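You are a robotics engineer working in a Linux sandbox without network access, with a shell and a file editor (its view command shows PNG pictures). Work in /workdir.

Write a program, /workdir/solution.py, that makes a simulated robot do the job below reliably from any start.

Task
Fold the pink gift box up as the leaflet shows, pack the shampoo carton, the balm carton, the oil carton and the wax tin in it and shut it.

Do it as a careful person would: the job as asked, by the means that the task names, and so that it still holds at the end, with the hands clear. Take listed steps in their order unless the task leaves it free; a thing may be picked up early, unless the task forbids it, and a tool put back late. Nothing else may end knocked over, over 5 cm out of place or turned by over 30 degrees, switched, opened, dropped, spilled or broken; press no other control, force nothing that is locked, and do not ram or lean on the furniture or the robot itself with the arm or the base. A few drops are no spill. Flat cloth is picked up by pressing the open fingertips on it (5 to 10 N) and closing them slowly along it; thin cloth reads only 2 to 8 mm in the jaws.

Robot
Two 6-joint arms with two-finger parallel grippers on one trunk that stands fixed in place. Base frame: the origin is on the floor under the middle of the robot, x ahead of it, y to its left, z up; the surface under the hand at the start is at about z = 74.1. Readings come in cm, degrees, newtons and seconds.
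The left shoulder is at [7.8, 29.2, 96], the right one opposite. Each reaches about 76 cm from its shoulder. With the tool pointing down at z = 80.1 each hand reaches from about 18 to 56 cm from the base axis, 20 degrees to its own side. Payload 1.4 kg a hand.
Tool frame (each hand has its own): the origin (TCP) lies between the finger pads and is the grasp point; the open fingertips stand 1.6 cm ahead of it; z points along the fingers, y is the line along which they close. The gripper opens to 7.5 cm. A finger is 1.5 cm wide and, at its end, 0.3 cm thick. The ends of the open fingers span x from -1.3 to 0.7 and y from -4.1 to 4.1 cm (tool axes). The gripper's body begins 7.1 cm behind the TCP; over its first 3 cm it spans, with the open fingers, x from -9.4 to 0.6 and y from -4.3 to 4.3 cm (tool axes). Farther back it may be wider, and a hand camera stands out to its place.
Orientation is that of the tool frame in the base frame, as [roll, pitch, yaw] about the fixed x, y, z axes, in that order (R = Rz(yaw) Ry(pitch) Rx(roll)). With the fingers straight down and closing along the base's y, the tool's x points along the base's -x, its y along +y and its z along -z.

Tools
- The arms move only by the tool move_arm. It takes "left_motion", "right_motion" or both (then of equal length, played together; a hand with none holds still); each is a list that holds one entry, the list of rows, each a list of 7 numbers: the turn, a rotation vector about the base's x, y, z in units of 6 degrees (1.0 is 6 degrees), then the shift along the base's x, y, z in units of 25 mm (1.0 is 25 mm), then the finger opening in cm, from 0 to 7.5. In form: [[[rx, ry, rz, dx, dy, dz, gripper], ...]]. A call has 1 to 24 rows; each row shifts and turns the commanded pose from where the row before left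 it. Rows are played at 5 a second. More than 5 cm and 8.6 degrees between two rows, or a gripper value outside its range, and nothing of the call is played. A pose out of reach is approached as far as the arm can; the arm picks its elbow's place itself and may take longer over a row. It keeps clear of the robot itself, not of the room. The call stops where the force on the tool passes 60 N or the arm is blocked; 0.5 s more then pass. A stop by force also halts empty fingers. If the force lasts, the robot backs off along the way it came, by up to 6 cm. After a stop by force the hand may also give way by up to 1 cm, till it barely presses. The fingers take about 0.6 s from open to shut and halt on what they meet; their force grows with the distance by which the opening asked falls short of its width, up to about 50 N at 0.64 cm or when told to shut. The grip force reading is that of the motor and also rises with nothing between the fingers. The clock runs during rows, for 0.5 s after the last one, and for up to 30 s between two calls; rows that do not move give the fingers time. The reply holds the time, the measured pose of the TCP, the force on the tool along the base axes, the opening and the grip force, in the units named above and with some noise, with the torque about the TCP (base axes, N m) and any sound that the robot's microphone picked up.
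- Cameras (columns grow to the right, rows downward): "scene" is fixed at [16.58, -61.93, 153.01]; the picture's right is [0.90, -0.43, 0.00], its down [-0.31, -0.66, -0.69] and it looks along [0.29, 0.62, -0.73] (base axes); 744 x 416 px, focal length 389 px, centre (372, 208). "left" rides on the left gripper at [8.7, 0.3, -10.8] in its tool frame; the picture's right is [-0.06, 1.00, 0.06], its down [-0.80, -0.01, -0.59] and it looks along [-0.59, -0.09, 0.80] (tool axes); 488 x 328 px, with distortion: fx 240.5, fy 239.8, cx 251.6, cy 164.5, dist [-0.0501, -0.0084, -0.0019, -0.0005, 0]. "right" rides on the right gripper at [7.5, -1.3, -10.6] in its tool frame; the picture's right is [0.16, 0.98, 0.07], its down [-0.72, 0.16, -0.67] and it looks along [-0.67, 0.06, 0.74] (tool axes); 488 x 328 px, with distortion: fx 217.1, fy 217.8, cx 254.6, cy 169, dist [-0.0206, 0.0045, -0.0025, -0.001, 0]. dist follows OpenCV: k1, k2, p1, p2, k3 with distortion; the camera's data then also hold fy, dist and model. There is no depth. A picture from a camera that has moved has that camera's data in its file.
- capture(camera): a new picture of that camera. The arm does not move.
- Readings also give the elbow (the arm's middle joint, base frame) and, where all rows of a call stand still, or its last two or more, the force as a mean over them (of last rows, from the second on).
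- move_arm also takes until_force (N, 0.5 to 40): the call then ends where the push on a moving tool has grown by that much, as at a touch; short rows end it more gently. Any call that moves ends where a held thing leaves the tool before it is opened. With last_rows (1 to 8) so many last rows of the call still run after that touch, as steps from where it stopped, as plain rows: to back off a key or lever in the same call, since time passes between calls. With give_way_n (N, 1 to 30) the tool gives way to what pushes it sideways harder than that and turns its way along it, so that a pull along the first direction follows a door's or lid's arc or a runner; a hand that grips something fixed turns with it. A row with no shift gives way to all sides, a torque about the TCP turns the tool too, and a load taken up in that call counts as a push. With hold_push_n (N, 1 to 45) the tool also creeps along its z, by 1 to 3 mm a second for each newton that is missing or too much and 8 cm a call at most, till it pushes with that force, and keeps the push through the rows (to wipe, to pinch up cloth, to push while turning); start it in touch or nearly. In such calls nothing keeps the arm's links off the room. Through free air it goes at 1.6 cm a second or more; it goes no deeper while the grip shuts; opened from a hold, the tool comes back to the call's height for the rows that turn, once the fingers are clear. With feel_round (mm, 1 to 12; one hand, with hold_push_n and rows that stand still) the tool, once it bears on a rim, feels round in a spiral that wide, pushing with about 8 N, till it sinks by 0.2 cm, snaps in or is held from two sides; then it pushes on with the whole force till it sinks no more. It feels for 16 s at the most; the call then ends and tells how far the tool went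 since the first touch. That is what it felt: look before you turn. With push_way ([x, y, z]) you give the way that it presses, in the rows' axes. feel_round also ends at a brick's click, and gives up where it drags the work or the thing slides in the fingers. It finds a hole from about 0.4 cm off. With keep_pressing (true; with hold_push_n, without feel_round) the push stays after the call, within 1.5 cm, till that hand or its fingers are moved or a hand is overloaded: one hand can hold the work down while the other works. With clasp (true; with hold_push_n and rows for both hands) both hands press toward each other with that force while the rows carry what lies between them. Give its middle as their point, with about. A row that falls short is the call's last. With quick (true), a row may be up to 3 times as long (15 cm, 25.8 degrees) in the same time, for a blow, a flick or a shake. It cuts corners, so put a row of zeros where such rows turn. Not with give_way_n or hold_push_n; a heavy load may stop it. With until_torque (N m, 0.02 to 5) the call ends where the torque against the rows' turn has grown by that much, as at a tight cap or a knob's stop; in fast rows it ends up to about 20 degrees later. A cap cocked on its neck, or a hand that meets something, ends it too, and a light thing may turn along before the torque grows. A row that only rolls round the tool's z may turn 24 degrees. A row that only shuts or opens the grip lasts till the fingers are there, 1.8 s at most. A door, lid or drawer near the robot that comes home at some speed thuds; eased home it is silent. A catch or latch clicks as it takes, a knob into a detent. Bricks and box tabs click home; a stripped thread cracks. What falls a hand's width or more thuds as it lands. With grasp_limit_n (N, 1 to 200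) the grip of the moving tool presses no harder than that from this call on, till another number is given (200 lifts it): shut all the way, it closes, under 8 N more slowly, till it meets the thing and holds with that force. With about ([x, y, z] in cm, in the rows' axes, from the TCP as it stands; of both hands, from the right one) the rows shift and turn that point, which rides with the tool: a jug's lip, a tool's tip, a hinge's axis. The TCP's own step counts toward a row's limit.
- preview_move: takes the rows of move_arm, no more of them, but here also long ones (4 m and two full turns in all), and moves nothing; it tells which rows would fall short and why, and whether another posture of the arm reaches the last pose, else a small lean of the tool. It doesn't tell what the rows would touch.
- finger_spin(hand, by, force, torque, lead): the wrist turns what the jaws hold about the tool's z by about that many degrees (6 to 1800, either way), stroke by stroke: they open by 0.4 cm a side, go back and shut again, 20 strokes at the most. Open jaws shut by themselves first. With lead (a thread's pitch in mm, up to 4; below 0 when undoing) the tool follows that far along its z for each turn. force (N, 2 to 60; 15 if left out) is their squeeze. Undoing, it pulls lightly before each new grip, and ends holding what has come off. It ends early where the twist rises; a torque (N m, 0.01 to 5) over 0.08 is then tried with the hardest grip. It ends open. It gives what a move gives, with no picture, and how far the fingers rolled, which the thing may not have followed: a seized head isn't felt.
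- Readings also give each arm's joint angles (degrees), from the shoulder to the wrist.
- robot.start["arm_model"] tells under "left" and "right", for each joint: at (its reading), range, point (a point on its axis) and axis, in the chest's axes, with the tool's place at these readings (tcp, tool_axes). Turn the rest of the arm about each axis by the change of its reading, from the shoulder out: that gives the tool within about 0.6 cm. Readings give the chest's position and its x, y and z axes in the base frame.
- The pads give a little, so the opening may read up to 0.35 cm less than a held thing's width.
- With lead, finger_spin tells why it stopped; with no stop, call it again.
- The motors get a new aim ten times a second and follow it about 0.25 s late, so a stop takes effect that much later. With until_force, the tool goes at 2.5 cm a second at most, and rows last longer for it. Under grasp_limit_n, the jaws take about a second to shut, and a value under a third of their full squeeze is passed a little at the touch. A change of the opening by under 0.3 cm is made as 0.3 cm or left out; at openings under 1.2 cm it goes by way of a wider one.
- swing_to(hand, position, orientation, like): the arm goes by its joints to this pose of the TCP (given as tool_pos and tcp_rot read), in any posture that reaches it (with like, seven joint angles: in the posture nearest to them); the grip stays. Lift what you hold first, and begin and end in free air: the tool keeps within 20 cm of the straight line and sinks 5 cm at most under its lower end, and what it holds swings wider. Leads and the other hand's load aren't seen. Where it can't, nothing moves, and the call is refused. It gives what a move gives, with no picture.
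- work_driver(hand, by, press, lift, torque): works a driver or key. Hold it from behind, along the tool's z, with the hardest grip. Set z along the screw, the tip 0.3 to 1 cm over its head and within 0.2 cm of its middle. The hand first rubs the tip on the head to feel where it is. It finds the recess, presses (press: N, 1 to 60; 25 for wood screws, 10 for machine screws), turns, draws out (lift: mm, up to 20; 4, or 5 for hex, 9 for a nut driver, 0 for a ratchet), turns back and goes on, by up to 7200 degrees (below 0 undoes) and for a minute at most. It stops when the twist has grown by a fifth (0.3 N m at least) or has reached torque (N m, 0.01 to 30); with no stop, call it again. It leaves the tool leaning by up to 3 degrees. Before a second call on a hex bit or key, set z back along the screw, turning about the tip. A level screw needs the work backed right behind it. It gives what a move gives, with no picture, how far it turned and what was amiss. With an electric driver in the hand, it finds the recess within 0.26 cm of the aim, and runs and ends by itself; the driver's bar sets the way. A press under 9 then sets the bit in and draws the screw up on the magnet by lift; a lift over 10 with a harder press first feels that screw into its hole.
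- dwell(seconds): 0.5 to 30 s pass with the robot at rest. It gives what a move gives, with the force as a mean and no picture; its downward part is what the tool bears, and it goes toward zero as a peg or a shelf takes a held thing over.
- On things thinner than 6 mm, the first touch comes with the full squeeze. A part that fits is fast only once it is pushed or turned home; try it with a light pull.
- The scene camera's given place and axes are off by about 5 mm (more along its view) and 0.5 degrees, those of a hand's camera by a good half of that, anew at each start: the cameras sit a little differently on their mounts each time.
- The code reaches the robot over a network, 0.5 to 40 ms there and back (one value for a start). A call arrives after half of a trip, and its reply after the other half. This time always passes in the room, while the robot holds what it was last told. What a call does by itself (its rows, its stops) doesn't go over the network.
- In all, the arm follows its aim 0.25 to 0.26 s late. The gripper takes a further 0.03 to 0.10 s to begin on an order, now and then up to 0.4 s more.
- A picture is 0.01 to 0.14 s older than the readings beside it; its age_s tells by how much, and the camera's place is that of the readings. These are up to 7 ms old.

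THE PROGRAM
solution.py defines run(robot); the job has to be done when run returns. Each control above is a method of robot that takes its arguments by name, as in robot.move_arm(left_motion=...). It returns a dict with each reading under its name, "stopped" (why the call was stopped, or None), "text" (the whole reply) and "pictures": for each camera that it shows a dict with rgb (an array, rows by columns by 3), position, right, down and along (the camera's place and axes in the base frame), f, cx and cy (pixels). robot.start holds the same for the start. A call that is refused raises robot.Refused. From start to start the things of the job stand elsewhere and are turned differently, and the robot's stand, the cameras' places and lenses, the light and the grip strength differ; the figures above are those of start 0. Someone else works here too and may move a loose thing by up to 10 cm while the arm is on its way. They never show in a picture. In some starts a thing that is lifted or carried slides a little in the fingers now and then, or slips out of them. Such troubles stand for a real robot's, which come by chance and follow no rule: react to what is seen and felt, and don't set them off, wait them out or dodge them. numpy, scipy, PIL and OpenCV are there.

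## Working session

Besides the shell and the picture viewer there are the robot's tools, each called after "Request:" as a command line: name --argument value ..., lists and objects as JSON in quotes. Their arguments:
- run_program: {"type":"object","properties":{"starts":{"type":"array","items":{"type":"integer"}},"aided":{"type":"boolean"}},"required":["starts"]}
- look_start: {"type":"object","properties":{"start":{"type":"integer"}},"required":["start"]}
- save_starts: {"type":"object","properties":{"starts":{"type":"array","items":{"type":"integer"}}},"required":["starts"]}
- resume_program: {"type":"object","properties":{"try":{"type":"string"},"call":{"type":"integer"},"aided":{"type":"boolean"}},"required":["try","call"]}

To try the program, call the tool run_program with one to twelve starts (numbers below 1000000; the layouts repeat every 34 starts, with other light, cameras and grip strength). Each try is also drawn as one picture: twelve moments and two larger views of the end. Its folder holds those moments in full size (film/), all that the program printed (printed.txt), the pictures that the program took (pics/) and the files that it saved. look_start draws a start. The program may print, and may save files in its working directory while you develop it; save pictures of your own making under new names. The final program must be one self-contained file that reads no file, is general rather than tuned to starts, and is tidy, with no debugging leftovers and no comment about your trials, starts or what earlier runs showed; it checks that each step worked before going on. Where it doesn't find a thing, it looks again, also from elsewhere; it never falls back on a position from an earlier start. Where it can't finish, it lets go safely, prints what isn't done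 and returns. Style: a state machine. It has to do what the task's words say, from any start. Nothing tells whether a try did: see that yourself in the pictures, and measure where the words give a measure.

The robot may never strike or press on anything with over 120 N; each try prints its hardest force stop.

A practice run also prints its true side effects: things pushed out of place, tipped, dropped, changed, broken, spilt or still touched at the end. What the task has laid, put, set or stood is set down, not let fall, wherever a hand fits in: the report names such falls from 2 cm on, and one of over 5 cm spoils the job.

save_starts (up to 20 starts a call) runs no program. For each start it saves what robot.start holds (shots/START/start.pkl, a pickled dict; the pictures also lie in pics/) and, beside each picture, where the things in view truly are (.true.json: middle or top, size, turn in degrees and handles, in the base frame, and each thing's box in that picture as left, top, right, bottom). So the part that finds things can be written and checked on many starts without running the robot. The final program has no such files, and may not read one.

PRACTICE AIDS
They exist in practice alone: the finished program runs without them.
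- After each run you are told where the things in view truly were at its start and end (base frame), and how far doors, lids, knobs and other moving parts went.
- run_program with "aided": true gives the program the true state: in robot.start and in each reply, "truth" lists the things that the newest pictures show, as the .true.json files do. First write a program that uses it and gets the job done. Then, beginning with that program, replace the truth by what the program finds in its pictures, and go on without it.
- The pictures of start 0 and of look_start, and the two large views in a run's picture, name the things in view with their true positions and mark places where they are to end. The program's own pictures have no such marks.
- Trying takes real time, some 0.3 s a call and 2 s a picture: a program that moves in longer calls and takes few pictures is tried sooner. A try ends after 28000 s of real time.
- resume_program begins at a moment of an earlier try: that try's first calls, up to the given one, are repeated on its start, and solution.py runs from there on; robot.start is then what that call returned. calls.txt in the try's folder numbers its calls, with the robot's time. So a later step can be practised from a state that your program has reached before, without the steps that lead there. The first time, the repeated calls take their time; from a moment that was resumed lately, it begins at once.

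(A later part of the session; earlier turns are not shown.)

```bash
cd /workdir && cat src/d_world.py dev/hook.py dev/xl.py mk.py
```

```text
# ---------------------------------------------------------------- what is known

class World:
    """A Kalman filter over the box's pose, its crease angles, and the errors of the arms and cameras."""

    BOX = np.arange(4)                                  # x, y, table height, yaw
    PLACE = np.array([0, 1, 3])
    CREASE = {name: 3 + i for i, name in enumerate(NAMES) if i}
    OFFSET = {"left": np.arange(18, 24), "right": np.arange(24, 30)}
    PLAY = {"left": np.arange(30, 36), "right": np.arange(36, 42)}
    MOUNT = {"left": np.arange(42, 48), "right": np.arange(48, 54), "scene": np.arange(54, 60)}
    PLAY_SD = np.array([0.2, 0.2, 0.22, 0.3, 0.3, 0.25])

    def __init__(self, mounts):
        self.mounts = mounts
        self.x = np.zeros(60)
        self.x[2] = 74.0
        sd = np.full(60, 0.1)
        sd[self.BOX] = 2, 2, 0.9, 4
        sd[self.MOUNT["scene"]] = 0.5, 0.5, 0.9, 0.5, 0.5, 0.5
        for hand in HANDS:
            sd[self.OFFSET[hand]] = 1.0, 1.3, 1.8, 2.8, 2.2, 2.5
            sd[self.PLAY[hand]] = self.PLAY_SD
            sd[self.MOUNT[hand]] = 0.25, 0.25, 0.4, 0.3, 0.3, 0.3
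        self.P = np.diag(sd ** 2)
        self.table, self.depth = pose(p=(20, 0, 0)), 40.0   # the table's near edge, and how far it is free behind that
        self.goods, self.packed = {}, {}                    # loose goods in the base frame, packed ones in the box's

    def box(self, x=None):
        x = self.x if x is None else x
        return pose(rot(EZ, x[3]), x[:3])

    @contextmanager
    def box_at(self, place):
        """Imagines the box at another place (x, y, yaw)."""
        here = self.x[self.PLACE]
        self.x[self.PLACE] = place
        try:
            yield
        finally:
            self.x[self.PLACE] = here

    def angle(self, name):
        return self.x[self.CREASE[name]]

    def poses(self, x=None, changes=()):
        x = self.x if x is None else x
        return folded(self.box(x), {**{name: x[i] for name, i in self.CREASE.items()}, **dict(changes)})

    def joint_error(self, hand, q, x=None):
        """By how much the unloaded joints truly differ from their readings."""
        x = self.x if x is None else x
        error = x[self.OFFSET[hand]] + x[self.PLAY[hand]]
        error[3] -= 0.9 * sin(q[1] + q[2] + q[3] - 180)
        return error

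    def eye(self, view, x=None):
        x = self.x if x is None else x
        T = view.T
        if view.camera == "pinned":
            return self.box(x) @ T
        if view.camera in HANDS:
            q = view.read + view.bend + self.joint_error(view.camera, view.read, x)
            T = fk(view.camera, q) @ self.mounts[view.camera]
        return T @ nudge(x[self.MOUNT[view.camera]])

    def expect(self, name, angle, sd=0.1):
        i = self.CREASE[name]
        self.x[i], self.P[i, :], self.P[:, i] = angle, 0, 0
        self.P[i, i] = sd ** 2

    def loosen_box(self, shift, turn):
        self.P[self.PLACE, self.PLACE] += shift ** 2, shift ** 2, turn ** 2

    def arm_moved(self, hand, degrees, load):
        i, keep = self.PLAY[hand], 0.95 * np.exp(-degrees / 40)
        self.x[i] *= keep
        self.P[i, :] *= keep
        self.P[:, i] *= keep
        self.P[i, i] += (1 - keep ** 2) * (self.PLAY_SD + 0.06 * abs(load)) ** 2

    def measure(self, J, miss, sd):
        gain = self.P @ J.T @ np.linalg.inv(J @ self.P @ J.T + np.eye(len(J)) * sd ** 2)
        self.x = self.x + gain @ miss
        self.P = self.P - gain @ J @ self.P

    def find_box(self, views, yaws):
        """Puts the box where its shape best covers the pink in the views; tells how well it does (1 at best)."""
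        maps, best = [], (-np.inf,)
        for view in views:
            px, seen = view.table_pixels(self.eye(view), self.x[2])
            maps.append(np.float32(seen * (2.0 * sample(view.tinted(PINK), px) - 1)))
        share = 1 / np.maximum(np.sum(np.abs(maps), 0), 1)
        for yaw in yaws:
            poses, score = self.poses(np.r_[self.x[:3], yaw, self.x[4:]]), 0
            for view, evidence in zip(views, maps):
                eye, shape = self.eye(view)[:3, 3] - self.x[:3], np.zeros((145, 145), np.float32)
                for name, T in poses.items():
                    rays = apply(T, np.insert(PANELS[name].outline, 2, MID, 1)) - self.x[:3] - eye
                    shadow = eye[:2] - rays[:, :2] * eye[2] / np.minimum(rays[:, 2:], -1)
                    cv2.fillPoly(shape, [np.rint(shadow / CELL + 72).astype(np.int32)], 1)
                rim = cv2.dilate(shape, np.ones((9, 9))) - shape
                score = score + cv2.filter2D(evidence * share, -1, 0.5 * (shape / shape.sum() - rim / rim.sum()),
                                             borderType=cv2.BORDER_CONSTANT)
            best = max(best, (score.max(), *GRID.reshape(-1, 3)[score.argmax(), :2], yaw))
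        self.x[self.PLACE] = best[1:]
        self.loosen_box(1.5, 4)
        return best[0]

    def find_table(self, views):
        """Finds the table's near edge as the longest straight line before the blank."""
        evidence = np.zeros(GRID.shape[:2], np.float32)
        for view in views:
            px, seen = view.table_pixels(self.eye(view), self.x[2])
            seen = cv2.erode(np.uint8(seen & (sample(view.pink, px) < 25) & ~TRUNK), np.ones((3, 5)))
            shade = cv2.blur(np.log(sample(view.rgb, px) + 10), (1, 3))
            change = norm(np.roll(shade, 1, 1) - np.roll(shade, -1, 1))
            grey = np.roll(np.ptp(shade, axis=2), -3, 1) < 0.2
            evidence += np.clip(change / 0.15 - 0.3, 0, 1) * seen * grey
        blank, y, best = apply(self.box(), EDGE_PLACE), GRID[:, :1, 1], (-np.inf,)
        for turn in np.arange(-15, 15.1, 0.5):
            depths = blank @ rot(EZ, turn)[:, 0]
            edges = depths.min() - np.arange(-10, 17, CELL)
            x = (edges - y * sin(turn)) / cos(turn)
            lengths = sample(evidence, (np.stack(np.broadcast_arrays(x, y), -1) - GRID[0, 0, :2]) / CELL).sum(0)
            best = max(best, (lengths.max(), turn, edges[lengths.argmax()], depths.max()))
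        _, turn, edge, farthest = best
        self.table, self.depth = pose(rot(EZ, turn)) @ pose(p=(edge, 0, 0)), farthest + 4 - edge

    def sight_fingers(self, view, grip):
        """Corrects a hand camera's mount by where its picture shows the two fingertips."""
        i, J, miss = self.MOUNT[view.camera], [], []
        for finger in (1, -1):
            def corners(six):
                return view.project(self.mounts[view.camera] @ nudge(six), blade_corners(finger, grip))
            px = corners(self.x[i])
            origin = np.rint(px[0]).astype(int) - (14, 8)
            shape = np.full((28 * 8, 29 * 8), 255, np.uint8)
            cv2.fillConvexPoly(shape, cv2.convexHull(np.rint((px - origin) * 8 + 3.5).astype(np.int32)), 0)
            shape = cv2.GaussianBlur(cv2.resize(shape, (29, 28), interpolation=cv2.INTER_AREA), (0, 0), 1)
            window = view.bright[origin[1] - 16:origin[1] + 44, origin[0] - 16:origin[0] + 45]
            match = cv2.matchTemplate(np.minimum(window, np.percentile(window, 60)), shape.astype(np.float32),
                                      cv2.TM_CCOEFF_NORMED)
            _, best, _, at = cv2.minMaxLoc(cv2.resize(match, None, fx=5, fy=5, interpolation=cv2.INTER_CUBIC))
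            if best < 0.9:
                return False
            rows = np.zeros((2, len(self.x)))
            rows[:, i] = np.transpose([(corners(self.x[i] + 0.01 * u)[0] - px[0]) / 0.01 for u in np.eye(6)])
            J.append(rows)
            miss.append((np.array(at) - 2) / 5 - 16)
        self.measure(np.vstack(J), np.concatenate(miss), 0.6)
        return True

    def edge_jacobian(self, view, x, eye, poses, edges):
        """How each edge sample moves along its normal with each unknown."""
        local = apply(inv(eye), edges.place)
        grad_local = np.stack([((view.lens(local + 0.01 * u) - edges.px) * edges.normal).sum(1) / 0.01
                               for u in np.eye(3)], 1)
        grad = grad_local @ eye[:3, :3].T

        def turned(axes, points):
            return RAD * (np.cross(edges.place, grad) @ axes.T - grad @ np.cross(axes, points).T)

        J = np.zeros((len(grad), len(x)))
        axes = np.array([EZ] + [poses[name][:3, :3] @ PANELS[name].axis for name in NAMES[1:]])
        points = np.array([apply(poses[name], PANELS[name].crease) for name in NAMES])
        J[:, 3:18] = turned(axes, points) * CARRIES[:, edges.panel].T
        if view.camera == "pinned":
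            J[:, 3] = 0
            return J
        J[:, :3] = grad
        J[:, self.MOUNT[view.camera]] = -np.hstack([grad_local, RAD * np.cross(local, grad_local)])
        if view.camera in HANDS:
            arm = -turned(*joint_axes(view.camera, view.read + self.joint_error(view.camera, view.read, x)))
            J[:, self.OFFSET[view.camera]] = J[:, self.PLAY[view.camera]] = arm
        return J

    def fit(self, views, start, skip=()):
        """The estimate and its covariance that best match the edges in these views, but for the skipped panels."""
        counts = ~CARRIES[[NAMES.index(name) for name in skip]].any(0)
        x, prior = start.copy(), np.linalg.inv(self.P)
        H = prior
        for share in (1, 0.65, 0.4, 0.25, 0.14, 0.07, 0, 0):
            poses, parts = self.poses(x), []
            for view in views:
                eye = self.eye(view, x)
                edges = visible_edges(view, eye, poses)
                if len(edges.px) < 8:
                    continue
                J = self.edge_jacobian(view, x, eye, poses, edges)
                reach = np.maximum(1.5, share * np.minimum(1.5 * np.sqrt(((J @ self.P) * J).sum(1)), 24))
                miss, found = find_edges(view, edges, reach)
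                parts.append((J, miss, reach, found * counts[edges.panel] * np.minimum(edges.length / 12, 0.7)))
            if not parts:
                break
            J, miss, reach, weight = map(np.concatenate, zip(*parts))
            step = np.zeros(len(x))
            for narrow in (1, 0.7, 0.5):
                w = weight / (1 + ((miss - J @ step) / (narrow * reach + 0.5)) ** 2) ** 2
                w /= np.maximum(1, 0.3 * reach) ** 2
                H = prior + J.T @ (J * w[:, None])
                step = np.linalg.solve(H, J.T @ (w * miss) - prior @ (x - start))
            x += step
        P = np.linalg.inv(H)
        return x, (P + P.T) / 2

    def support(self, views, x, slack=1.5):
        """For each panel: the length of its edges (pixels) that the views bear out, and the length they should."""
        poses, hit, due = self.poses(x), np.zeros(len(NAMES)), np.zeros(len(NAMES))
        for view in views:
            edges = visible_edges(view, self.eye(view, x), poses)
            if len(edges.px):
                miss, found = find_edges(view, edges, slack)
                hit += np.bincount(edges.panel, edges.length * found * np.exp(-0.5 * (miss / slack) ** 2), len(NAMES))
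                due += np.bincount(edges.panel, edges.length, len(NAMES))
        return hit, due

    def merit(self, views, x, slack=1.5):
        hit, due = self.support(views, x, slack)
        return (hit - 0.4 * due).sum()

    def scan(self, views, x, doubts):
        """The best few estimates along a course that the doubtful creases may have taken together."""
        knots = np.array(list(doubts.values()), float)
        along = np.append(0, np.cumsum(abs(np.diff(knots)).sum(0)))
        course = np.tile(x, (int(along[-1] / 3) + 1, 1))
        for name, angles in zip(doubts, knots):
            course[:, self.CREASE[name]] = np.interp(3 * np.arange(len(course)), along, angles)
        merits = np.array([self.merit(views, guess, 2.5) for guess in course])
        for _ in range(3):
            best = merits.argmax()
            merits[max(best - 4, 0):best + 5] = -np.inf
            yield course[best]

    def observe(self, views, doubts):
        """Takes in the views, and tells what share of the box's outline they bear out."""
        creases = [i for i in self.CREASE.values() if self.P[i, i] > 0.02]
        self.P[creases, creases] += 4
        fits = []
        for guess in self.scan(views, self.fit(views, self.x, doubts)[0], doubts) if doubts else [self.x]:
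            for name in doubts:
                self.expect(name, guess[self.CREASE[name]], 3 if len(doubts) == 1 else 8)
            fits.append(self.fit(views, self.x))
        self.x, self.P = max(fits, key=lambda fit: self.merit(views, fit[0]))
        hit, due = self.support(views, self.x)
        return hit.sum() / (due.sum() + 1)

    def pin(self, view, doubts):
        """Takes in a view but for the doubtful creases, and ties it to the box, so that it can tell of them later."""
        self.x, self.P = self.fit([view], self.x, doubts)
        view.T, view.camera = inv(self.box()) @ self.eye(view), "pinned"
        return view

    def update(self, views, doubts):
        """Like observe, but searches for the box anew if it is not where it was."""
        before = self.x.copy(), self.P.copy()
        share = self.observe(views, doubts)
        if share < 0.6 and len(views) > 1:
            first, (self.x, self.P) = (self.x, self.P), before
            self.find_box(views, self.x[3] + np.arange(-45, 46, 3))
            again = self.observe(views, doubts)
            if again > share + 0.1:
                return again
            self.x, self.P = first
        return share


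# ======== dev hook
import pickle, base64, zlib, traceback, time
np.set_printoptions(suppress=True, linewidth=200, precision=2)
SHORT = {"left side":"side-","right side":"side+","left front ear":"front ear-","right front ear":"front ear+","left back ear":"back ear-","right back ear":"back ear+","front wall":"front","wall top":"rim","inner wall":"inner","back wall":"back","lid":"lid","left lid wing":"wing-","right lid wing":"wing+","lid flap":"flap"}
AB = {n: n.replace("front ear", "fe").replace("back ear", "be").replace("side", "s").replace("wing", "w") for n in NAMES}
class Dev:
    ang = {}; box = None; things = {}; calls = 0; clock = 0; verbose = True; rig = None; looks = []; cheat = True; said = {}; keep = True
def P(*a, files=("out.txt", "full.txt")):
    for n in files:
        with open(n, "a") as f: f.write(" ".join(str(x) for x in a) + "\n")
def V(*a): P(*a, files=("full.txt",))
def dnote(r):
    for t in r.get("truth") or []:
        n = t["name"].replace("pink gift box ", "")
        if n in SHORT: Dev.ang[SHORT[n]] = t["now"]
        elif n == "pink gift box": Dev.box = t
        else: Dev.things[n] = t
    Dev.clock = r.get("clock", Dev.clock)
def differs(n, a):
    b = Dev.said.get(n, 0)
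    if n != "box": return abs(a - b) >= 2
    return b == 0 or (abs(np.array(a.replace("t", "").split(","), float) - np.array(b.replace("t", "").split(","), float)) > (0.25, 0.25, 1.5, 1.5)).any()
def tstr(full=False):
    now = {AB[n]: int(round(a)) for n, a in Dev.ang.items()}
    if Dev.box: now["box"] = "%.1f,%.1f,%.0f,t%s" % (*Dev.box["centre"][:2], Dev.box["yaw"], Dev.box["tilt"])
    s = " ".join(f"{n}={a}" for n, a in now.items() if (a != 0 if full else differs(n, a)))
    Dev.said.update({n: a for n, a in now.items() if full or differs(n, a)})
    return s
class Spy:
    def __init__(s, r): s._r = r; s.start = r.start; s.Refused = r.Refused; dnote(r.start)
    def __getattr__(s, n):
        def f(**kw):
            Dev.calls += 1
            r = getattr(s._r, n)(**kw); dnote(r)
            if n != "capture":
                for l in r["text"].split("\n"):
                    if not l.startswith(("clock", "left_", "right_", "chest")) and "joints allow" not in l and "stops so far" not in l: P("  >>", l[:200])
            return r
        return f
_go = Arm.go
def go(self, *steps, **kw):
    try: _go(self, *steps, **kw)
    finally:
        if steps:
            B = inv(self.world.box()); s = steps[-1]; t = tstr()
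            (P if Dev.verbose > (not t) else V)(f"  {self.hand[0]}", apply(B @ self.place(), s.point).round(1), "m", (B[:3, :3] @ self.miss(s)).round(1), "F", (B[:3, :3] @ -self.force).round().astype(int), "g%.1f/%.0f" % (self.width, self.squeeze), t)
Arm.go = go
_look = Rig.look
def slim(v):
    return dict(camera=v.camera, T=v.T, pic=v.pic, free=np.packbits(v.free), read=v.read, bend=v.bend)
_vi = View.__init__
def vi(self, camera, picture, gains=1):
    _vi(self, camera, picture, gains); self.pic = dict(picture, gains=gains); self.pic["rgb"] = cv2.imencode(".png", np.asarray(picture["rgb"], np.uint8))[1]
View.__init__ = vi
def look(self, cameras=(*HANDS, "scene"), doubts=None, earlier=()):
    W = self.world; x0, P0 = W.x.copy(), W.P.copy()
    views = _look(self, cameras, doubts, earlier)
    if Dev.keep: Dev.looks.append(dict(views=[slim(v) for v in (*earlier, *views)], ck=pickle.dumps(snap(self)), x=x0, P=P0, x1=W.x.copy(), doubts=doubts, ang=dict(Dev.ang), box=Dev.box, things=dict(Dev.things), mounts=W.mounts, call=Dev.calls))
    hit, due = W.support(views, W.x)
    bad = {n: (round(W.angle(n)), round(a)) for n, a in Dev.ang.items() if abs(W.angle(n) - a) > 5 + 12 * (a < 0) or n in (doubts or {})}
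    e = W.x[:4] - [*Dev.box["centre"][:2], Dev.box["foot_top_z"][0], Dev.box["yaw"]] if Dev.box else W.x[:4]
    loud = bad or Dev.verbose > 1 or abs(e[:3]).max() > 2.5 or hit.sum() < 0.5 * due.sum()
    (P if loud else V)(f" look#{len(Dev.looks)-1} c{Dev.calls}", "".join(c[0] for c in cameras), "%.2f" % (hit.sum() / (due.sum() + 1)), e.round(1), " ".join(f"{AB[n]}:{a}/{b}" for n, (a, b) in bad.items()))
    if Dev.cheat:
        for n, (a, b) in bad.items():
            if abs(a - b) > 6: W.expect(n, b, 2)
    return views
Rig.look = look
def snap(rig):
    return dict(world={k: v for k, v in rig.world.__dict__.items() if k not in ("goods", "packed")}, goods={n: tuple(g) for n, g in rig.world.goods.items()}, packed={n: tuple(g) for n, g in rig.world.packed.items()},
             arms={h: {k: (v and tuple(v) if k == "carried" else v) for k, v in a.__dict__.items() if k not in ("robot", "world")} for h, a in rig.arms.items()},
             rig={k: v for k, v in rig.__dict__.items() if k not in ("robot", "world", "arms")}, ang=Dev.ang, box=Dev.box, things=Dev.things, calls=Dev.calls)
def checkpoint(rig, tag):
    pickle.dump(snap(rig), open(f"ck_{tag}.pkl", "wb")); P(f"CK {tag} c{Dev.calls} t={Dev.clock:.0f}", tstr(True))
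def restore(cls, robot):
    d = pickle.loads(zlib.decompress(base64.b64decode(CK)))
    rig = cls.__new__(cls); rig.__dict__.update(d["rig"]); rig.robot = robot
    rig.world = World(None); rig.world.__dict__.update(d["world"]); rig.arms = {}
    rig.world.goods = {n: Good(*g) for n, g in d["goods"].items()}
    rig.world.packed = {n: Good(*g) for n, g in d.get("packed", {}).items()}
    for h in HANDS:
        a = rig.arms[h] = Arm.__new__(Arm); a.clicks = 0; a.__dict__.update(d["arms"][h]); a.robot, a.world, a.carried = robot, rig.world, a.carried and Good(*a.carried)
    Dev.ang, Dev.box, Dev.things, Dev.calls = d["ang"], d["box"], d["things"], d["calls"]; tstr()
    return rig
def short(s): return None if s is None else " ".join(str(np.round(x, 1).tolist() if isinstance(x, (float, tuple)) else x) for x in s[1:])
def run(robot):
    try: main(Spy(robot))
    except Halt: pass
    except Exception: P(traceback.format_exc()[-900:])
    P(f"END call {Dev.calls} t={Dev.clock:.0f}", tstr(True))
    pickle.dump(Dev.looks, open("looks.pkl", "wb"))
_attempt = attempt
class Halt(Exception): pass
Dev.until = None; Dev.fails = 0; Dev.maxfails = 99; Dev.ck = True
def attempt(job, step):
    t = time.process_time(); P("==", step.__name__)
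    try: step(job); ok = True
    except (Setback, job.robot.Refused) as e: P("SETBACK", str(e)[:200], traceback.extract_tb(e.__traceback__)[-1].name, [f.name for f in traceback.extract_tb(e.__traceback__)[1:4]]); ok = False
    if ok and Dev.ck and step.__name__ != "recover": checkpoint(job, step.__name__)
    P("   cpu %.0f" % (time.process_time() - t))
    Dev.fails += not ok
    if Dev.fails > Dev.maxfails or (ok and step.__name__ == Dev.until): raise Halt
    return ok
def trace(cls, *names):
    for n in names:
        def f(self, *a, _f=getattr(cls, n), _n=n, **k):
            P(" ", _n, *[short(x) if isinstance(x, (Stance, Astride, Hold)) else x.name if isinstance(x, Good) else x.hand if isinstance(x, Arm) else np.round(x, 1) if isinstance(x, (float, np.ndarray)) else x for x in a]); return _f(self, *a, **k)
        setattr(cls, n, f)
trace(Folder, "drag", "crack", "ratchet", "poke_ear", "turn_ear", "scoop_front", "roll_front", "stroke_front", "raise_lid", "press", "bear_down")
trace(Packer, "pick", "stow", "draw_near", "set_down"); trace(Job, "tuck_flap")
#!/usr/bin/env python3
import sys,glob,zlib,base64,py_compile,pickle
s="".join(open(f).read() for f in sorted(glob.glob('/workdir/src/[a-z]_*.py')))
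if len(sys.argv)>1:
    s+=open('/workdir/dev/hook.py').read()+open('/workdir/dev/xl.py').read();ck=None
    if len(sys.argv)>2:
        d=glob.glob('/workdir/runs/%s*'%sys.argv[2]);d=min(d,key=len)
        ck=pickle.load(open(d+'/looks.pkl','rb'))[int(sys.argv[3])]['ck'] if sys.argv[3].isdigit() else open(d+'/ck_%s.pkl'%sys.argv[3],'rb').read()
        print(d.split('/')[-1],'call',pickle.loads(ck)['calls']);ck=base64.b64encode(zlib.compress(ck))
    s+="CK = %r\n"%ck+open('/workdir/dev/%s.py'%sys.argv[1]).read()
open('/workdir/solution.py','w').write(s);py_compile.compile('/workdir/solution.py',doraise=True)
```

```bash
cd /workdir && cat src/g_pack.py; ls runs | tail -8; cat dev/ed.py f.sh o.sh; ./o.sh 055 | tail -70
```

```text
# ---------------------------------------------------------------- packing

BITE = 1.25   # how far below a good's top the fingertips reach


class Grasp(namedtuple("Grasp", "hand turn lean")):
    """A hand that closes across a good's width."""

    def step(self, good, opening, rise=0.0):
        R, point = rot(EZ, heading(good.T[:, 0]) + self.turn) @ DOWN @ rot(EY, -self.lean), np.array([-0.25, 0, 1.6])
        return Step(tool_at(R, good.place() + (good.size[2] - BITE + rise) * EZ, point),
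                    min(good.size[1] + opening, WIDE), point=point)


class Packer(Folder):
    """The ways of finding, fetching and stowing the goods."""

    def find_goods(self, views, names):
        """Takes for each good the find on which the views agree best."""
        world, eyes, poses = self.world, [self.world.eye(view) for view in views], self.world.poses()
        for name in names:
            masks = [cv2.dilate(view.tinted(KINDS[name][0]), np.ones((5, 5))) for view in views]
            best = (1.0, None)
            for good, score in itertools.chain(*[spot_good(*seen, name, poses, world.x[2]) for seen in zip(views, eyes)]):
                for view, eye, mask in zip(views, eyes, masks):
                    px = view.project(eye, good.dots(0.8))[None]
                    score += 0.5 * np.mean(view.shows(px) * (2.0 * sample(mask, px) - 1))
                if self.inland(good.place()) > 0 and score > best[0]:
                    best = (score, good)
            world.goods.pop(name, None)
            if best[1]:
                world.goods[name] = best[1]

    def seek_goods(self, names, views=()):
        """Looks for these goods from where the hands are, then from elsewhere."""
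        self.find_goods([*views, *self.look()], names)
        for (x, y, turn), hand in itertools.product(((32, 36, 0), (24, 44, 45), (22, 22, -20), (36, 12, -30)), HANDS):
            missing = [name for name in names if name not in self.world.goods]
            if missing:
                self.alone(hand, Step(pose(rot(EZ, turn * SIDE[hand]) @ DOWN, (x, y * SIDE[hand], self.world.x[2] + 21)), 3))
                self.find_goods(self.look(), missing)

    def sight(self, view, guess, resize=0.005):
        """The good as the view shows it near the guess, or None."""
        eye, poses = self.world.eye(view), self.world.poses()
        hull = cv2.convexHull(np.float32(view.project(eye, guess.corners())))
        near = [blob for blob in blobs(view, guess.name) if cv2.intersectConvexConvex(hull, blob)[0] > 0.25 * cv2.contourArea(blob)]
        if near:
            good, overlap = fit_good(view, eye, cv2.convexHull(np.vstack(near))[:, 0], guess, poses, resize)
            if overlap > 0.55:
                return good
        return None

    def slot(self, good):
        """Where the good is let down in the box, and how it is then slid to make room for the next one."""
        (length, width, _), packed = good.size, [other.corners() for other in self.world.packed.values()]
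        if not packed:
            x, y, turn, slide = width / 2 - 7.2, 0.2, 90, (0, 0)
        elif len(packed) == 1:
            left = packed[0][:, 0].max()
            x, y, turn = (left + 8.9) / 2, 6.8 - width / 2, 0
            slide = (left + length / 2 + 0.1 - x, 0.5)
        elif len(packed) == 2:
            back = packed[1][:, 1].min()
            x, y, turn = 7.0 - width / 2, (back - 7.35) / 2, 90
            slide = (0, back - length / 2 - 0.1 - y)
        else:
            x, y = (packed[0][:, 0].max() + packed[2][:, 0].min()) / 2, (packed[1][:, 1].min() - 6.5) / 2
            turn, slide = 0, (0, 0)
        box = self.world.box()
        return good._replace(T=box @ pose(rot(EZ, turn), (x, y, BOARD))), box[:3, :2] @ slide

    def grasps(self, good, opening):
        """Ranked ways of holding the good where it is."""
        options = []
        for hand, turn, lean in itertools.product(HANDS, range(0, 360, 30 if good.name == TIN else 180), (0, 10, 20, 30, -10, -20)):
            grasp = Grasp(hand, turn, lean)
            options.append((0.0015 * lean ** 2, hand, [grasp.step(good, opening, rise) for rise in (0, 7.5)], grasp))
        return self.rank(options, self.standing(good.name), True)

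    def draw_near(self, good):
        """Presses lightly on a good that no hand can take, and slides it to where one can."""
        hand = "left" if good.place()[1] > 0 else "right"
        arm, blocks, options = self.arms[hand], self.standing(good.name) + panel_blocks(self.world.poses()), []
        inward = heading(np.array([6, 30 * SIDE[hand]]) - good.place()[:2])

        def on_top(good, lean, shift=(0, 0, 0)):
            R, point = rot(EZ, inward + 180) @ DOWN @ rot(EY, -lean), fingertip(lean, 0)
            return Step(tool_at(R, good.place() + good.size[2] * EZ + shift, point), 1.0, point=point)

        for turn, length in itertools.product(range(0, 360, 20), range(4, 25, 4)):
            shift = length * rot(EZ, inward + turn)[:, 0]
            swept = good.dots() + np.linspace(0, shift, 8)[:, None]
            gaps = np.min([block_distance(swept - 2 * EZ, *block).min(1) for block in blocks], 0)
            if gaps.min() > min(gaps[0] - 0.2, 1.5) and self.inland(swept[-1]).min() > 2.5:
                cost = 0.08 * length - self.best(self.grasps(good.moved(pose(p=shift)), 2.4))[0]
                options += [(cost + 0.02 * lean, hand, [on_top(good, lean).raised(6), on_top(good, lean), on_top(good, lean, shift)],
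                             (lean, shift)) for lean in (5, 20, 35, 48) if cost < 8]
        choice = self.best(self.rank(options, self.standing(good.name), False, 30))[1]
        if choice is None:
            raise Setback(f"the {good.name} is out of reach")
        lean, shift = choice
        self.alone(hand, on_top(good, lean))
        good = self.confirm(hand, good)
        pull = 2 * unit(shift) - 5 * EZ
        arm.settle(on_top(good, lean, -0.4 * unit(shift)).raised(1))
        arm.go(on_top(good, lean, -0.4 * unit(shift))._replace(force=-5 * EZ), speed=0.4)
        arm.go(on_top(good, lean)._replace(force=pull), on_top(good, lean, shift)._replace(force=pull), speed=0.7)
        arm.relax()
        self.lift(hand)

    def confirm(self, hand, good):
        """The good as the hand over it sees it."""
        seen = self.sight(self.picture(hand), good, 0.04)
        if seen is None or norm(seen.place() - good.place()) > 3:
            raise Setback(f"the {good.name} is not where it was")
        return seen

    def pick(self, good, grasp):
        arm = self.arms[grasp.hand]
        opening = 2.4 if self.room(grasp.hand, [grasp.step(good, 2.4)], self.standing(good.name), True)[0] > 1 else 1.2
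        self.alone(grasp.hand, grasp.step(good, opening))
        good = self.confirm(grasp.hand, good)
        arm.settle(grasp.step(good, opening, 3))
        good = self.world.goods[good.name] = self.confirm(grasp.hand, good)
        arm.settle(grasp.step(good, opening, BITE + 0.6))
        arm.go(grasp.step(good, opening), speed=0.4, rest=1)
        if arm.miss(grasp.step(good, opening))[2] > 0.6:
            raise Setback(f"the fingers do not pass the {good.name}")
        arm.go(grasp.step(good, -1.2), rest=6, grasp_limit_n=9)
        if abs(arm.width - good.size[1]) > 0.7:
            raise Setback(f"the {good.name} is not in the jaws")
        middle = apply(arm.place(), (0, 0, 1.2)) - good.place()
        good = good._replace(T=pose(p=arm.place()[:3, 1] * (middle @ arm.place()[:3, 1])) @ good.T)
        arm.carried = good.moved(inv(arm.place()))
        del self.world.goods[good.name]
        self.lift(grasp.hand)

    def check_load(self, arm):
        """Looks at the box, and at how the good now sits in the jaws."""
        view = self.look([arm.hand])[0]
        seen = self.sight(view, arm.carried.moved(arm.place()))
        if arm.width < arm.carried.size[1] - 0.9:
            raise Setback(f"the {arm.carried.name} has slipped out")
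        if seen:
            arm.carried = seen.moved(inv(arm.place()))

    def stow(self, grasp):
        """Sets the carried good down in its slot."""
        arm, world = self.arms[grasp.hand], self.world

        def above(rise):
            step = grasp.step(self.slot(arm.carried)[0], 0)
            held, slot = arm.carried.moved(step.T), self.slot(arm.carried)[0]
            return Step(pose(p=slot.place() - held.place() + rise * EZ) @ step.T, arm.grip, point=step.point)

        self.alone(arm.hand, above(0))
        for _ in range(3):
            for rise in (5.8, 3.0):
                self.check_load(arm)
                arm.settle(above(rise))
            arm.go(above(1.2), speed=0.4, rest=1)
            if arm.miss(above(1.2))[2] < 0.5:
                break
            arm.go(above(5.8))
            world.loosen_box(0.5, 2)
            self.review(arm.hand)
        else:
            raise Setback(f"the {arm.carried.name} does not go into its place")
        slid = above(0.15)._replace(T=pose(p=self.slot(arm.carried)[1]) @ above(0.15).T)
        arm.go(above(0.5), slid.raised(0.3), slid.raised(-0.15)._replace(force=-2 * EZ), speed=0.3, rest=1)
        world.packed[arm.carried.name] = arm.carried.moved(inv(world.box()) @ slid.raised(-0.15).T)
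        self.open_jaws(arm)
        world.loosen_box(0.5, 2)
        self.lift(arm.hand)
        self.review(arm.hand)

    def open_jaws(self, arm):
        arm.carried = None
        arm.relax()
        arm.go(arm.here()._replace(grip=min(arm.width + 1.0, WIDE)), speed=0.4, rest=2, grasp_limit_n=200)
        arm.go(arm.here().raised(2), speed=0.5)

    def review(self, hand):
        """Measures where the packed goods lie."""
        world, view = self.world, self.look([hand, "scene"])[0]
        for name, good in world.packed.items():
            seen = self.sight(view, good.moved(world.box()))
            if seen:
                world.packed[name] = seen.moved(inv(world.box()))

    def set_down(self, arm):
        """Lowers the carried good on a free spot of the table."""
        good, blocks, options = arm.carried, self.standing() + panel_blocks(self.world.poses()), []
        for x, y, turn in itertools.product(range(28, 53, 4), range(8, 45, 4), range(0, 360, 45)):
            lying = good._replace(T=pose(rot(EZ, turn), (x, y * SIDE[arm.hand], self.world.x[2])))
            gap = min(self.inland(lying.dots()).min(), *(block_distance(lying.dots(), *block).min() for block in blocks))
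            step = Step(lying.T @ inv(good.T), arm.grip)
            options.append((0.02 * y - min(gap, 5), arm.hand, [step, step.raised(7.5)], step))
        step = self.best(self.rank(options))[1]
        self.lift(arm.hand)
        self.alone(arm.hand, step)
        arm.go(step.raised(1), step._replace(force=-2 * EZ), speed=0.6, rest=1)
        self.open_jaws(arm)
049_start14
050_start14
051_start14
052_start14
053_start14
054_start14
054_start9
055_start14
def ed(f,*pairs):
    f='/workdir/'+f; s=open(f).read()
    for a,b in zip(pairs[::2],pairs[1::2]):
        if isinstance(a,tuple):
            i=s.index(a[0]); j=s.index(a[1],i+1) if a[1] else len(s); s=s[:i]+b+s[j:]
        else:
            assert s.count(a)==1,(a,s.count(a)); s=s.replace(a,b)
    open(f,'w').write(s)
#!/bin/bash
sed 's/  */ /g; s/\[ /[/g; s/ \]/]/g' $(ls -d /workdir/runs/${1}* | awk '{print length, $0}' | sort -n | head -1 | cut -d' ' -f2)/full.txt | sed -n "/look#$2 /,/look#$3 /p" | cut -c1-140
#!/bin/bash
sed 's/  */ /g; s/\[ /[/g' $(ls -d /workdir/runs/${1}* | tail -1)/out.txt
 crack right side- 0 -90 -3 4.7
 >> stopped in row 6 (right hand): the force on the tool passed its limit at 60 N (the readings are from after the stop); the commanded pose is now the measured one
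SETBACK the right arm was stopped play ['fold_side', 'crease', 'f']
 cpu 0
== recover
 look#17 c177 lrs 0.93 [-0.8 -1.4 -0.1 -2.2] s-:1/1
 cpu 1
== fold_side
 crack right side- 0 -90 -3 4.7
 look#20 c196 rs 0.94 [-0.9 -1.4 -0.1 -2.2] s-:8/10
 ratchet right side- 0 -90 -3 4.7 165
 look#21 c209 rs 0.95 [-0.9 -1.5 -0. -2.4] s-:28/25
 ratchet right side- 0 -90 -3 4.7 165
 look#22 c222 rs 0.94 [-0.9 -1.5 -0. -2.3] s-:36/35
 ratchet right side- 0 -90 -3 4.7 165
 look#23 c238 rs 0.95 [-0.9 -1.5 -0. -2.3] s-:55/57
 ratchet right side- 0 -90 -3 4.7 165
 look#24 c251 rs 0.95 [-1. -1.5 0. -2.4] s-:77/78
 ratchet right side- 0 -90 -3 4.7 165
 look#25 c263 rs 0.93 [-1. -1.5 0. -2.5] s-:84/84
 look#26 c267 lrs 0.94 [-1. -1.5 0. -2.4] be-:-12/-12 fe-:-11/-11
CK fold_side c267 t=316 be-=-12 fe-=-11 s-=84 be+=-7 fe+=-6 s+=81 box=39.6,-3.0,-9,t0
 cpu 5
== fold_ears
 press left [-4.0, 10.5, 0.3] 30 3 6.0 15
 poke_ear right front ear+ 90 0 36
 look#29 c287 lrs 0.87 [-0.9 -1.5 0. -2.4] fe+:47/45
 turn_ear right front ear+ 90 0 36 178
 look#31 c299 lrs 0.87 [-0.9 -1.5 0. -2.3] fe+:93/94
 drag [39.2 -8. -1. ]
 press right [-4.0, -10.5, 0.3] 300 3 6.0 15
 poke_ear left back ear+ -90 0 36
 look#36 c334 lrs 0.86 [-0.9 -1.5 -0. -2.3] be+:44/44
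 turn_ear left back ear+ -90 0 36 178
 look#38 c347 lrs 0.85 [-0.9 -1.5 0. -2.4] be+:88/93
 press left [-4.0, 16.0, 0.3] 30 3 6.0 15
 poke_ear right front ear- 90 0 36
 look#41 c368 lrs 0.81 [-1. -1.5 0.2 -2.6] fe-:47/46
 turn_ear right front ear- 90 0 36 178
 look#43 c381 lrs 0.91 [-1. -1.5 0.2 -2.6] fe-:90/92
 press right [0.0, -16.0, 0.3] 0 3 6.0 15
 poke_ear left back ear- -90 0 36
 look#46 c398 lrs 0.85 [-0.8 -1.5 0.1 -2.4] be-:48/47
 turn_ear left back ear- -90 0 36 178
 look#48 c410 lrs 0.86 [-0.9 -1.6 0.1 -2.5] be-:89/91
CK fold_ears c410 t=509 be-=91 fe-=92 s-=83 be+=93 fe+=93 s+=82 box=39.7,-6.4,1,t0
 cpu 14
== fold_front
 crack right rim -1.5 90 12 5.1 30
 look#50 c427 rs 0.88 [-0.9 -1.6 0.1 -2.6] rim:-1/0 front:2/0 inner:4/6
 press left [-3.0, 10.5, 0.3] 60 -20 6.0 24
 scoop_front right front 0 90 4
 look#52 c455 lrs 0.86 [-0.9 -1.5 0.1 -2.6] rim:29/6 front:4/2 inner:25/53
 look#53 c460 lrs 0.89 [-0.9 -1.5 0.1 -2.6] rim:25/6 front:4/2 inner:29/53
SETBACK the front wall does not stay rolled over fold_front ['fold_front']
 cpu 4
== recover
 look#54 c471 lrs 0.89 [-1. -1.6 0.1 -2.9] rim:27/6 front:17/2 inner:21/53
 cpu 1
== fold_front
 look#55 c476 lrs 0.87 [-0.9 -1.6 0.1 -2.8] rim:28/6 front:13/2 inner:23/53
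 press left [-3.0, 10.5, 0.3] 60 -20 6.0 24
 scoop_front right front 0 90 4
 look#56 c496 lrs 0.85 [-0.9 -1.5 0.1 -2.7] rim:26/6 front:41/42 inner:18/36
 roll_front right front 0 90 4
 stroke_front right front 0 90 4
 look#57 c520 lrs 0.55 [-0.8 -1.4 -1.1 -1.5] be-:85/91 back:0/6 fe-:94/89 rim:59/20 front:81/80 inner:74/106 fe+:94/89 s+:82/88
SETBACK the front wall does not stay rolled over fold_front ['fold_front']
 cpu 4
END call 520 t=649 lid=4 be-=91 back=6 fe-=89 rim=20 front=80 inner=106 s-=88 be+=93 fe+=89 s+=88 box=39.4,-6.3,0,t12
```

```bash
cd /workdir && ./f.sh 055 49 52 | grep -v "^ l \[" | head -50; echo ....; ./f.sh 055 56 57 | grep -v "^ l \["
```

```text
 look#49 c414 r 0.82 [-0.9 -1.6 0.1 -2.5] 
 r [-1.7 -10.9 0.8] m [-0.2 -0. -0.3] F [0 -1 0] g7.5/0 
 r [-1.7 -10.9 0.9] m [-0.2 0. -0.2] F [1 0 0] g7.5/0 
 r [-1.6 -10.8 0.8] m [-0.1 0.1 -0.3] F [0 0 0] g7.5/0 
 r [-1.3 -10.9 0.6] m [0.2 -0. 0.3] F [2 -1 -8] g7.5/0 
 r [-1.5 -11.1 0.1] m [-0. -0.2 -0.2] F [0 -3 -25] g7.5/0 
 r [-1.5 -11.2 0.1] m [-0. -0.3 -0.2] F [0 -1 -22] g7.0/22 
 r [-1.6 -11.8 0.4] m [-0.1 0.6 0.1] F [1 8 -26] g5.6/11 rim=14 inner=24 box=39.7,-6.1,1,t0
 r [-1.5 -11.7 0.3] m [-0. 0.7 0.1] F [1 4 -24] g6.3/0 rim=0 inner=6
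 r [-1.3 -12.1 3.] m [0.2 -0.1 0.5] F [0 0 1] g7.5/0 
 r [-1.7 -12. 2.8] m [-0.2 0.1 -0.2] F [-1 0 1] g7.5/0 
 look#50 c427 rs 0.88 [-0.9 -1.6 0.1 -2.6] rim:-1/0 front:2/0 inner:4/6
 r [-1.6 -15.6 7.5] m [-0.2 0. -0.] F [0 0 0] g7.5/0 
 r [0. -16.9 7.5] m [0. 0.1 0.] F [2 0 0] g3.0/0 
 look#51 c433 lrs 0.89 [-0.9 -1.6 0.1 -2.6] 
 press left [-3.0, 10.5, 0.3] 60 -20 6.0 24
 scoop_front right front 0 90 4
 r [-0.1 -18.5 0.6] m [-0.1 0.1 0.] F [0 0 0] g3.0/0 
 r [-0.1 -18.6 0.2] m [-0.1 0.2 0.2] F [0 1 -7] g3.0/0 
 r [-0.4 -17.8 0.7] m [-0.4 -1.1 -0.6] F [1 8 0] g3.0/3 rim=3 inner=10
 r [-0.4 -17.6 1.6] m [-0.4 -1.1 -0.2] F [1 8 -1] g3.1/4 rim=6 front=2 inner=14
 r [-0.4 -17.2 2.7] m [-0.4 -1. 0.1] F [1 8 -1] g3.1/3 rim=10 front=4 inner=19
 r [-0.3 -16.2 4.1] m [-0.3 -0.5 0.5] F [-1 8 -2] g3.0/3 rim=17 front=7 inner=27
 r [-0.3 -14.5 5.] m [-0.3 0.3 0.2] F [3 5 -1] g3.0/2 rim=20 inner=51
 r [-0.3 -13.1 6.1] m [-0.3 0.6 0.1] F [1 4 0] g3.0/1 front=14 inner=60
 r [-0.3 -12.2 6.9] m [-0.3 -0.1 -0.1] F [1 3 -1] g3.0/1 back=4 inner=68 box=39.7,-6.1,1,t3
 r [-0.3 -10.9 7.7] m [-0.3 0.1 0.1] F [-1 3 1] g3.0/1 back=6 inner=80 box=39.7,-6.0,1,t6
 r [-0.3 -9.8 7.7] m [-0.3 -0.3 -0.2] F [1 3 0] g3.0/1 back=9 inner=96 box=39.7,-6.0,1,t9
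 r [-0.3 -8.8 7.9] m [-0.3 -0.3 -0.1] F [1 5 0] g3.0/2 back=11 front=16 inner=106 box=39.7,-5.9,1,t11
 r [0.1 -6. 8.4] m [0.1 1.6 0.3] F [2 0 0] g3.0/0 back=0 front=2 inner=53 box=39.7,-6.1,1,t0
 r [-0.1 -16.1 5.5] m [-0.1 0.2 -0.3] F [0 0 0] g3.0/0 rim=6
 r [-0.1 -14.6 7.4] m [0. 0.1 -0.1] F [0 0 0] g3.0/0 
 look#52 c455 lrs 0.86 [-0.9 -1.5 0.1 -2.6] rim:29/6 front:4/2 inner:25/53
....
 look#56 c496 lrs 0.85 [-0.9 -1.5 0.1 -2.7] rim:26/6 front:41/42 inner:18/36
 roll_front right front 0 90 4
 r [-0.3 -13. 10.5] m [-0.3 1.4 -0.2] F [-3 -1 0] g1.5/0 
 r [-0.1 -13.7 10.6] m [-0.1 0.7 -0.1] F [-1 0 0] g1.5/0 
 r [-0. -14.1 10.7] m [-0. 0.3 -0.] F [0 0 1] g1.5/0 
 r [-0.2 -14.4 6.7] m [-0.2 0.1 -0.5] F [0 0 0] g1.5/0 
 r [-0.3 -14.4 6.7] m [-0.3 0. -0.5] F [1 -1 0] g1.5/0 
 r [-0.2 -14.4 6.8] m [-0.2 -0. -0.4] F [1 0 0] g1.5/0 
 r [-0.1 -9.4 8.8] m [-0.1 -0.3 0.2] F [1 1 0] g1.5/0 back=3 rim=8 front=61 inner=45 box=39.7,-6.1,1,t3
 r [-0.1 -5.3 6.6] m [-0.1 -0.4 0.] F [-1 1 -1] g5.6/0 back=0 rim=11 front=88 inner=64 box=39.7,-6.1,1,t0
 r [0.2 -5.8 3.5] m [0.2 -0.7 0.2] F [1 -2 -4] g3.3/2 fe-=90 rim=17 front=90 inner=118 fe+=90 s+=85
 r [-0. -6.1 3.4] m [-0. 0.2 1.3] F [5 2 -4] g2.3/16 inner=121
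 r [-0. -7.8 3.4] m [-0. 0.5 0.4] F [2 1 1] g2.1/15 inner=125
 stroke_front right front 0 90 4
 r [0.2 -8.5 3.1] m [0.2 0.5 1.3] F [0 1 -4] g2.8/0 rim=15
 r [0.2 -7.7 3.] m [0.2 0.6 0.8] F [1 -1 -1] g2.3/8 inner=128
 r [0.2 -7.8 2.9] m [0.2 0.5 1.1] F [1 0 -18] g2.2/10 rim=19
 r [0.2 -7.9 2.5] m [0.2 0.4 0.7] F [-1 1 -24] g1.8/10 rim=32 inner=125 s+=87
 r [0.2 -8.1 0.2] m [0.2 0.2 -1.6] F [-3 0 -22] g1.4/10 rim=49 inner=123
 r [-0.1 -7.7 0.2] m [-0.3 -0. 0.1] F [4 2 -2] g1.4/9 
 r [0. -8.9 1.9] m [0. 0.8 0.1] F [0 -2 0] g4.0/1 rim=33 front=86 inner=104
 r [-0. -5.6 6.8] m [-0.1 1.4 -0.7] F [1 -2 6] g4.3/19 back=16 fe-=88 rim=20 front=79 inner=101 fe+=88 box=39.7,-5.8,1,t16
 look#57 c520 lrs 0.55 [-0.8 -1.4 -1.1 -1.5] be-:85/91 back:0/6 fe-:94/89 rim:59/20 front:81/80 inner:74/106 fe+:94/89 s+:82/88
```

```bash
cd /workdir && ./o.sh 033 | cut -c1-150 | grep -E "rim|inner|front" | head -50
```

```text
 r [-0.4 -11.4 -0. ] m [-0.4 -0.4 -0.3] F [0 1 -25] g6.4/9 rim=2 inner=2
 r [-0.3 -11.6 0.2] m [-0.3 0.4 -0.1] F [0 2 -26] g6.0/5 rim=16 inner=23
 r [-0.3 -11.5 0.2] m [-0.3 0.1 -0.1] F [0 0 -24] g6.9/0 rim=1 inner=5
 look#1 c469 lrs sup 0.94 [-0.8 -1.5 0.3 -2. ] rim:4/1 inner:0/5
CHECKPOINT rim call 470 t=625 be-=92 fe-=92 rim=1 inner=5 s-=87 be+=93 s+=87 fe+=92 box=37.3,-3.9,-11,t0
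('right', 'front', 0, 90, 4) ('left', -3, 4, 300, 35, 6.0)
 look#2 c475 lrs sup 0.89 [-0.8 -1.6 0.2 -2. ] inner:0/5
 r [-0.3 -17.9 1.2] m [-0.3 -1. -0.3] F [0 7 0] g3.1/3 rim=5 inner=10
 r [-0.3 -17.7 2. ] m [-0.3 -1.1 -0.3] F [0 7 0] g3.1/3 rim=8 front=3 inner=12
 r [-0.3 -17.3 2.9] m [-0.3 -1. -0. ] F [-1 8 -1] g3.1/4 rim=12 front=5 inner=17
 r [-0.3 -16.6 4. ] m [-0.3 -0.7 0.2] F [0 8 -1] g3.1/2 rim=17 front=7 inner=23
 r [-0.2 -14.7 5.3] m [-0.2 0.5 0.6] F [0 5 -1] g3.1/2 rim=37 front=9 inner=26
 r [-0.2 -13.4 6.3] m [-0.2 0.4 0.1] F [0 3 1] g3.1/1 rim=43 front=18
 r [-0.2 -12.3 7.2] m [-0.2 0.1 0. ] F [0 3 2] g3.1/1 front=28 inner=24
 r [-0.3 -10.8 8. ] m [-0.3 0.3 0.2] F [3 3 1] g3.1/1 rim=41 front=41 inner=22
 r [-0.1 -9.5 8.4] m [-0.1 -0. 0.2] F [2 2 -1] g3.1/0 front=51
 r [-0.1 -7.8 8.6] m [-0.1 0.2 0.3] F [0 1 -1] g3.1/1 front=62
 r [0.2 -16.3 6. ] m [0.2 0.1 -0.1] F [-1 -1 0] g3.0/0 rim=21 front=28 inner=11
 look#3 c495 lrs sup 0.79 [-0.8 -1.6 0.2 -2. ] rim:4/21 front:43/28 inner:0/11
CHECKPOINT up call 496 t=662 be-=92 fe-=92 rim=21 front=28 inner=11 s-=87 be+=93 s+=87 fe+=92 box=37.3,-3.9,-11,t0
 r [-0.1 -10. 8.3] m [-0.1 -0.9 -0.2] F [0 2 1] g1.5/0 rim=29 front=60 inner=15
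 r [-0.1 -6.9 8.5] m [-0.1 0.6 0. ] F [-1 1 0] g1.5/0 front=80
 r [0.1 -5.5 8.6] m [0.1 0.8 0.6] F [2 2 -3] g2.9/0 rim=33 front=84 inner=17
 r [0.2 -4.9 8.2] m [0.2 0.8 0.7] F [1 0 -3] g3.5/0 rim=37 inner=19
 r [0.2 -4.4 7.9] m [0.2 0.9 0.7] F [0 0 -3] g3.8/1 rim=39 front=87 inner=21
 r [0.3 -4.1 7.5] m [0.3 1. 0.7] F [1 -1 -4] g4.1/1 rim=42
 r [0.4 -3.9 7. ] m [0.4 1. 0.8] F [0 0 -5] g4.1/1 rim=47 inner=24
 r [0.3 -3.8 6.9] m [0.3 1. 1.1] F [2 1 -8] g4.1/0 front=89
 r [0.3 -3.6 7. ] m [0.3 1.2 1.1] F [2 1 -10] g4.1/0 inner=22
 r [0.3 -3.5 6.9] m [0.3 1.2 1.4] F [-1 -1 -14] g4.1/0 front=91
 r [0.3 -3.5 6.9] m [0.3 1.2 1.3] F [1 1 -15] g4.1/0 inner=20
 r [0.3 -3.5 6.9] m [0.3 1.3 1.3] F [1 0 -15] g4.1/0 rim=49
CHECKPOINT rolled call 516 t=682 be-=92 fe-=92 rim=49 front=91 inner=19 s-=87 be+=93 s+=87 fe+=92 box=37.3,-3.9,-11,t0
 r [0.2 -6.2 5.1] m [0.2 1.1 3.3] F [2 2 -14] g1.0/5 fe-=94 rim=71 inner=16
 r [0.3 -6.7 5.1] m [0.3 0.7 3.2] F [1 2 -14] g0.0/26 rim=76 inner=13 fe+=94
 r [0.4 -3.9 6.2] m [0.4 1. 2.4] F [2 1 -9] g3.6/0 fe-=92 rim=67 fe+=92
 look#4 c525 lrs sup 0.47 [-0.8 -1.5 0.2 -2. ] rim:21/67 front:28/90
END call 525 t=693 be-=92 fe-=92 rim=67 front=90 inner=12 s-=88 be+=93 s+=88 fe+=92 box=37.3,-3.9,-11,t0
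```

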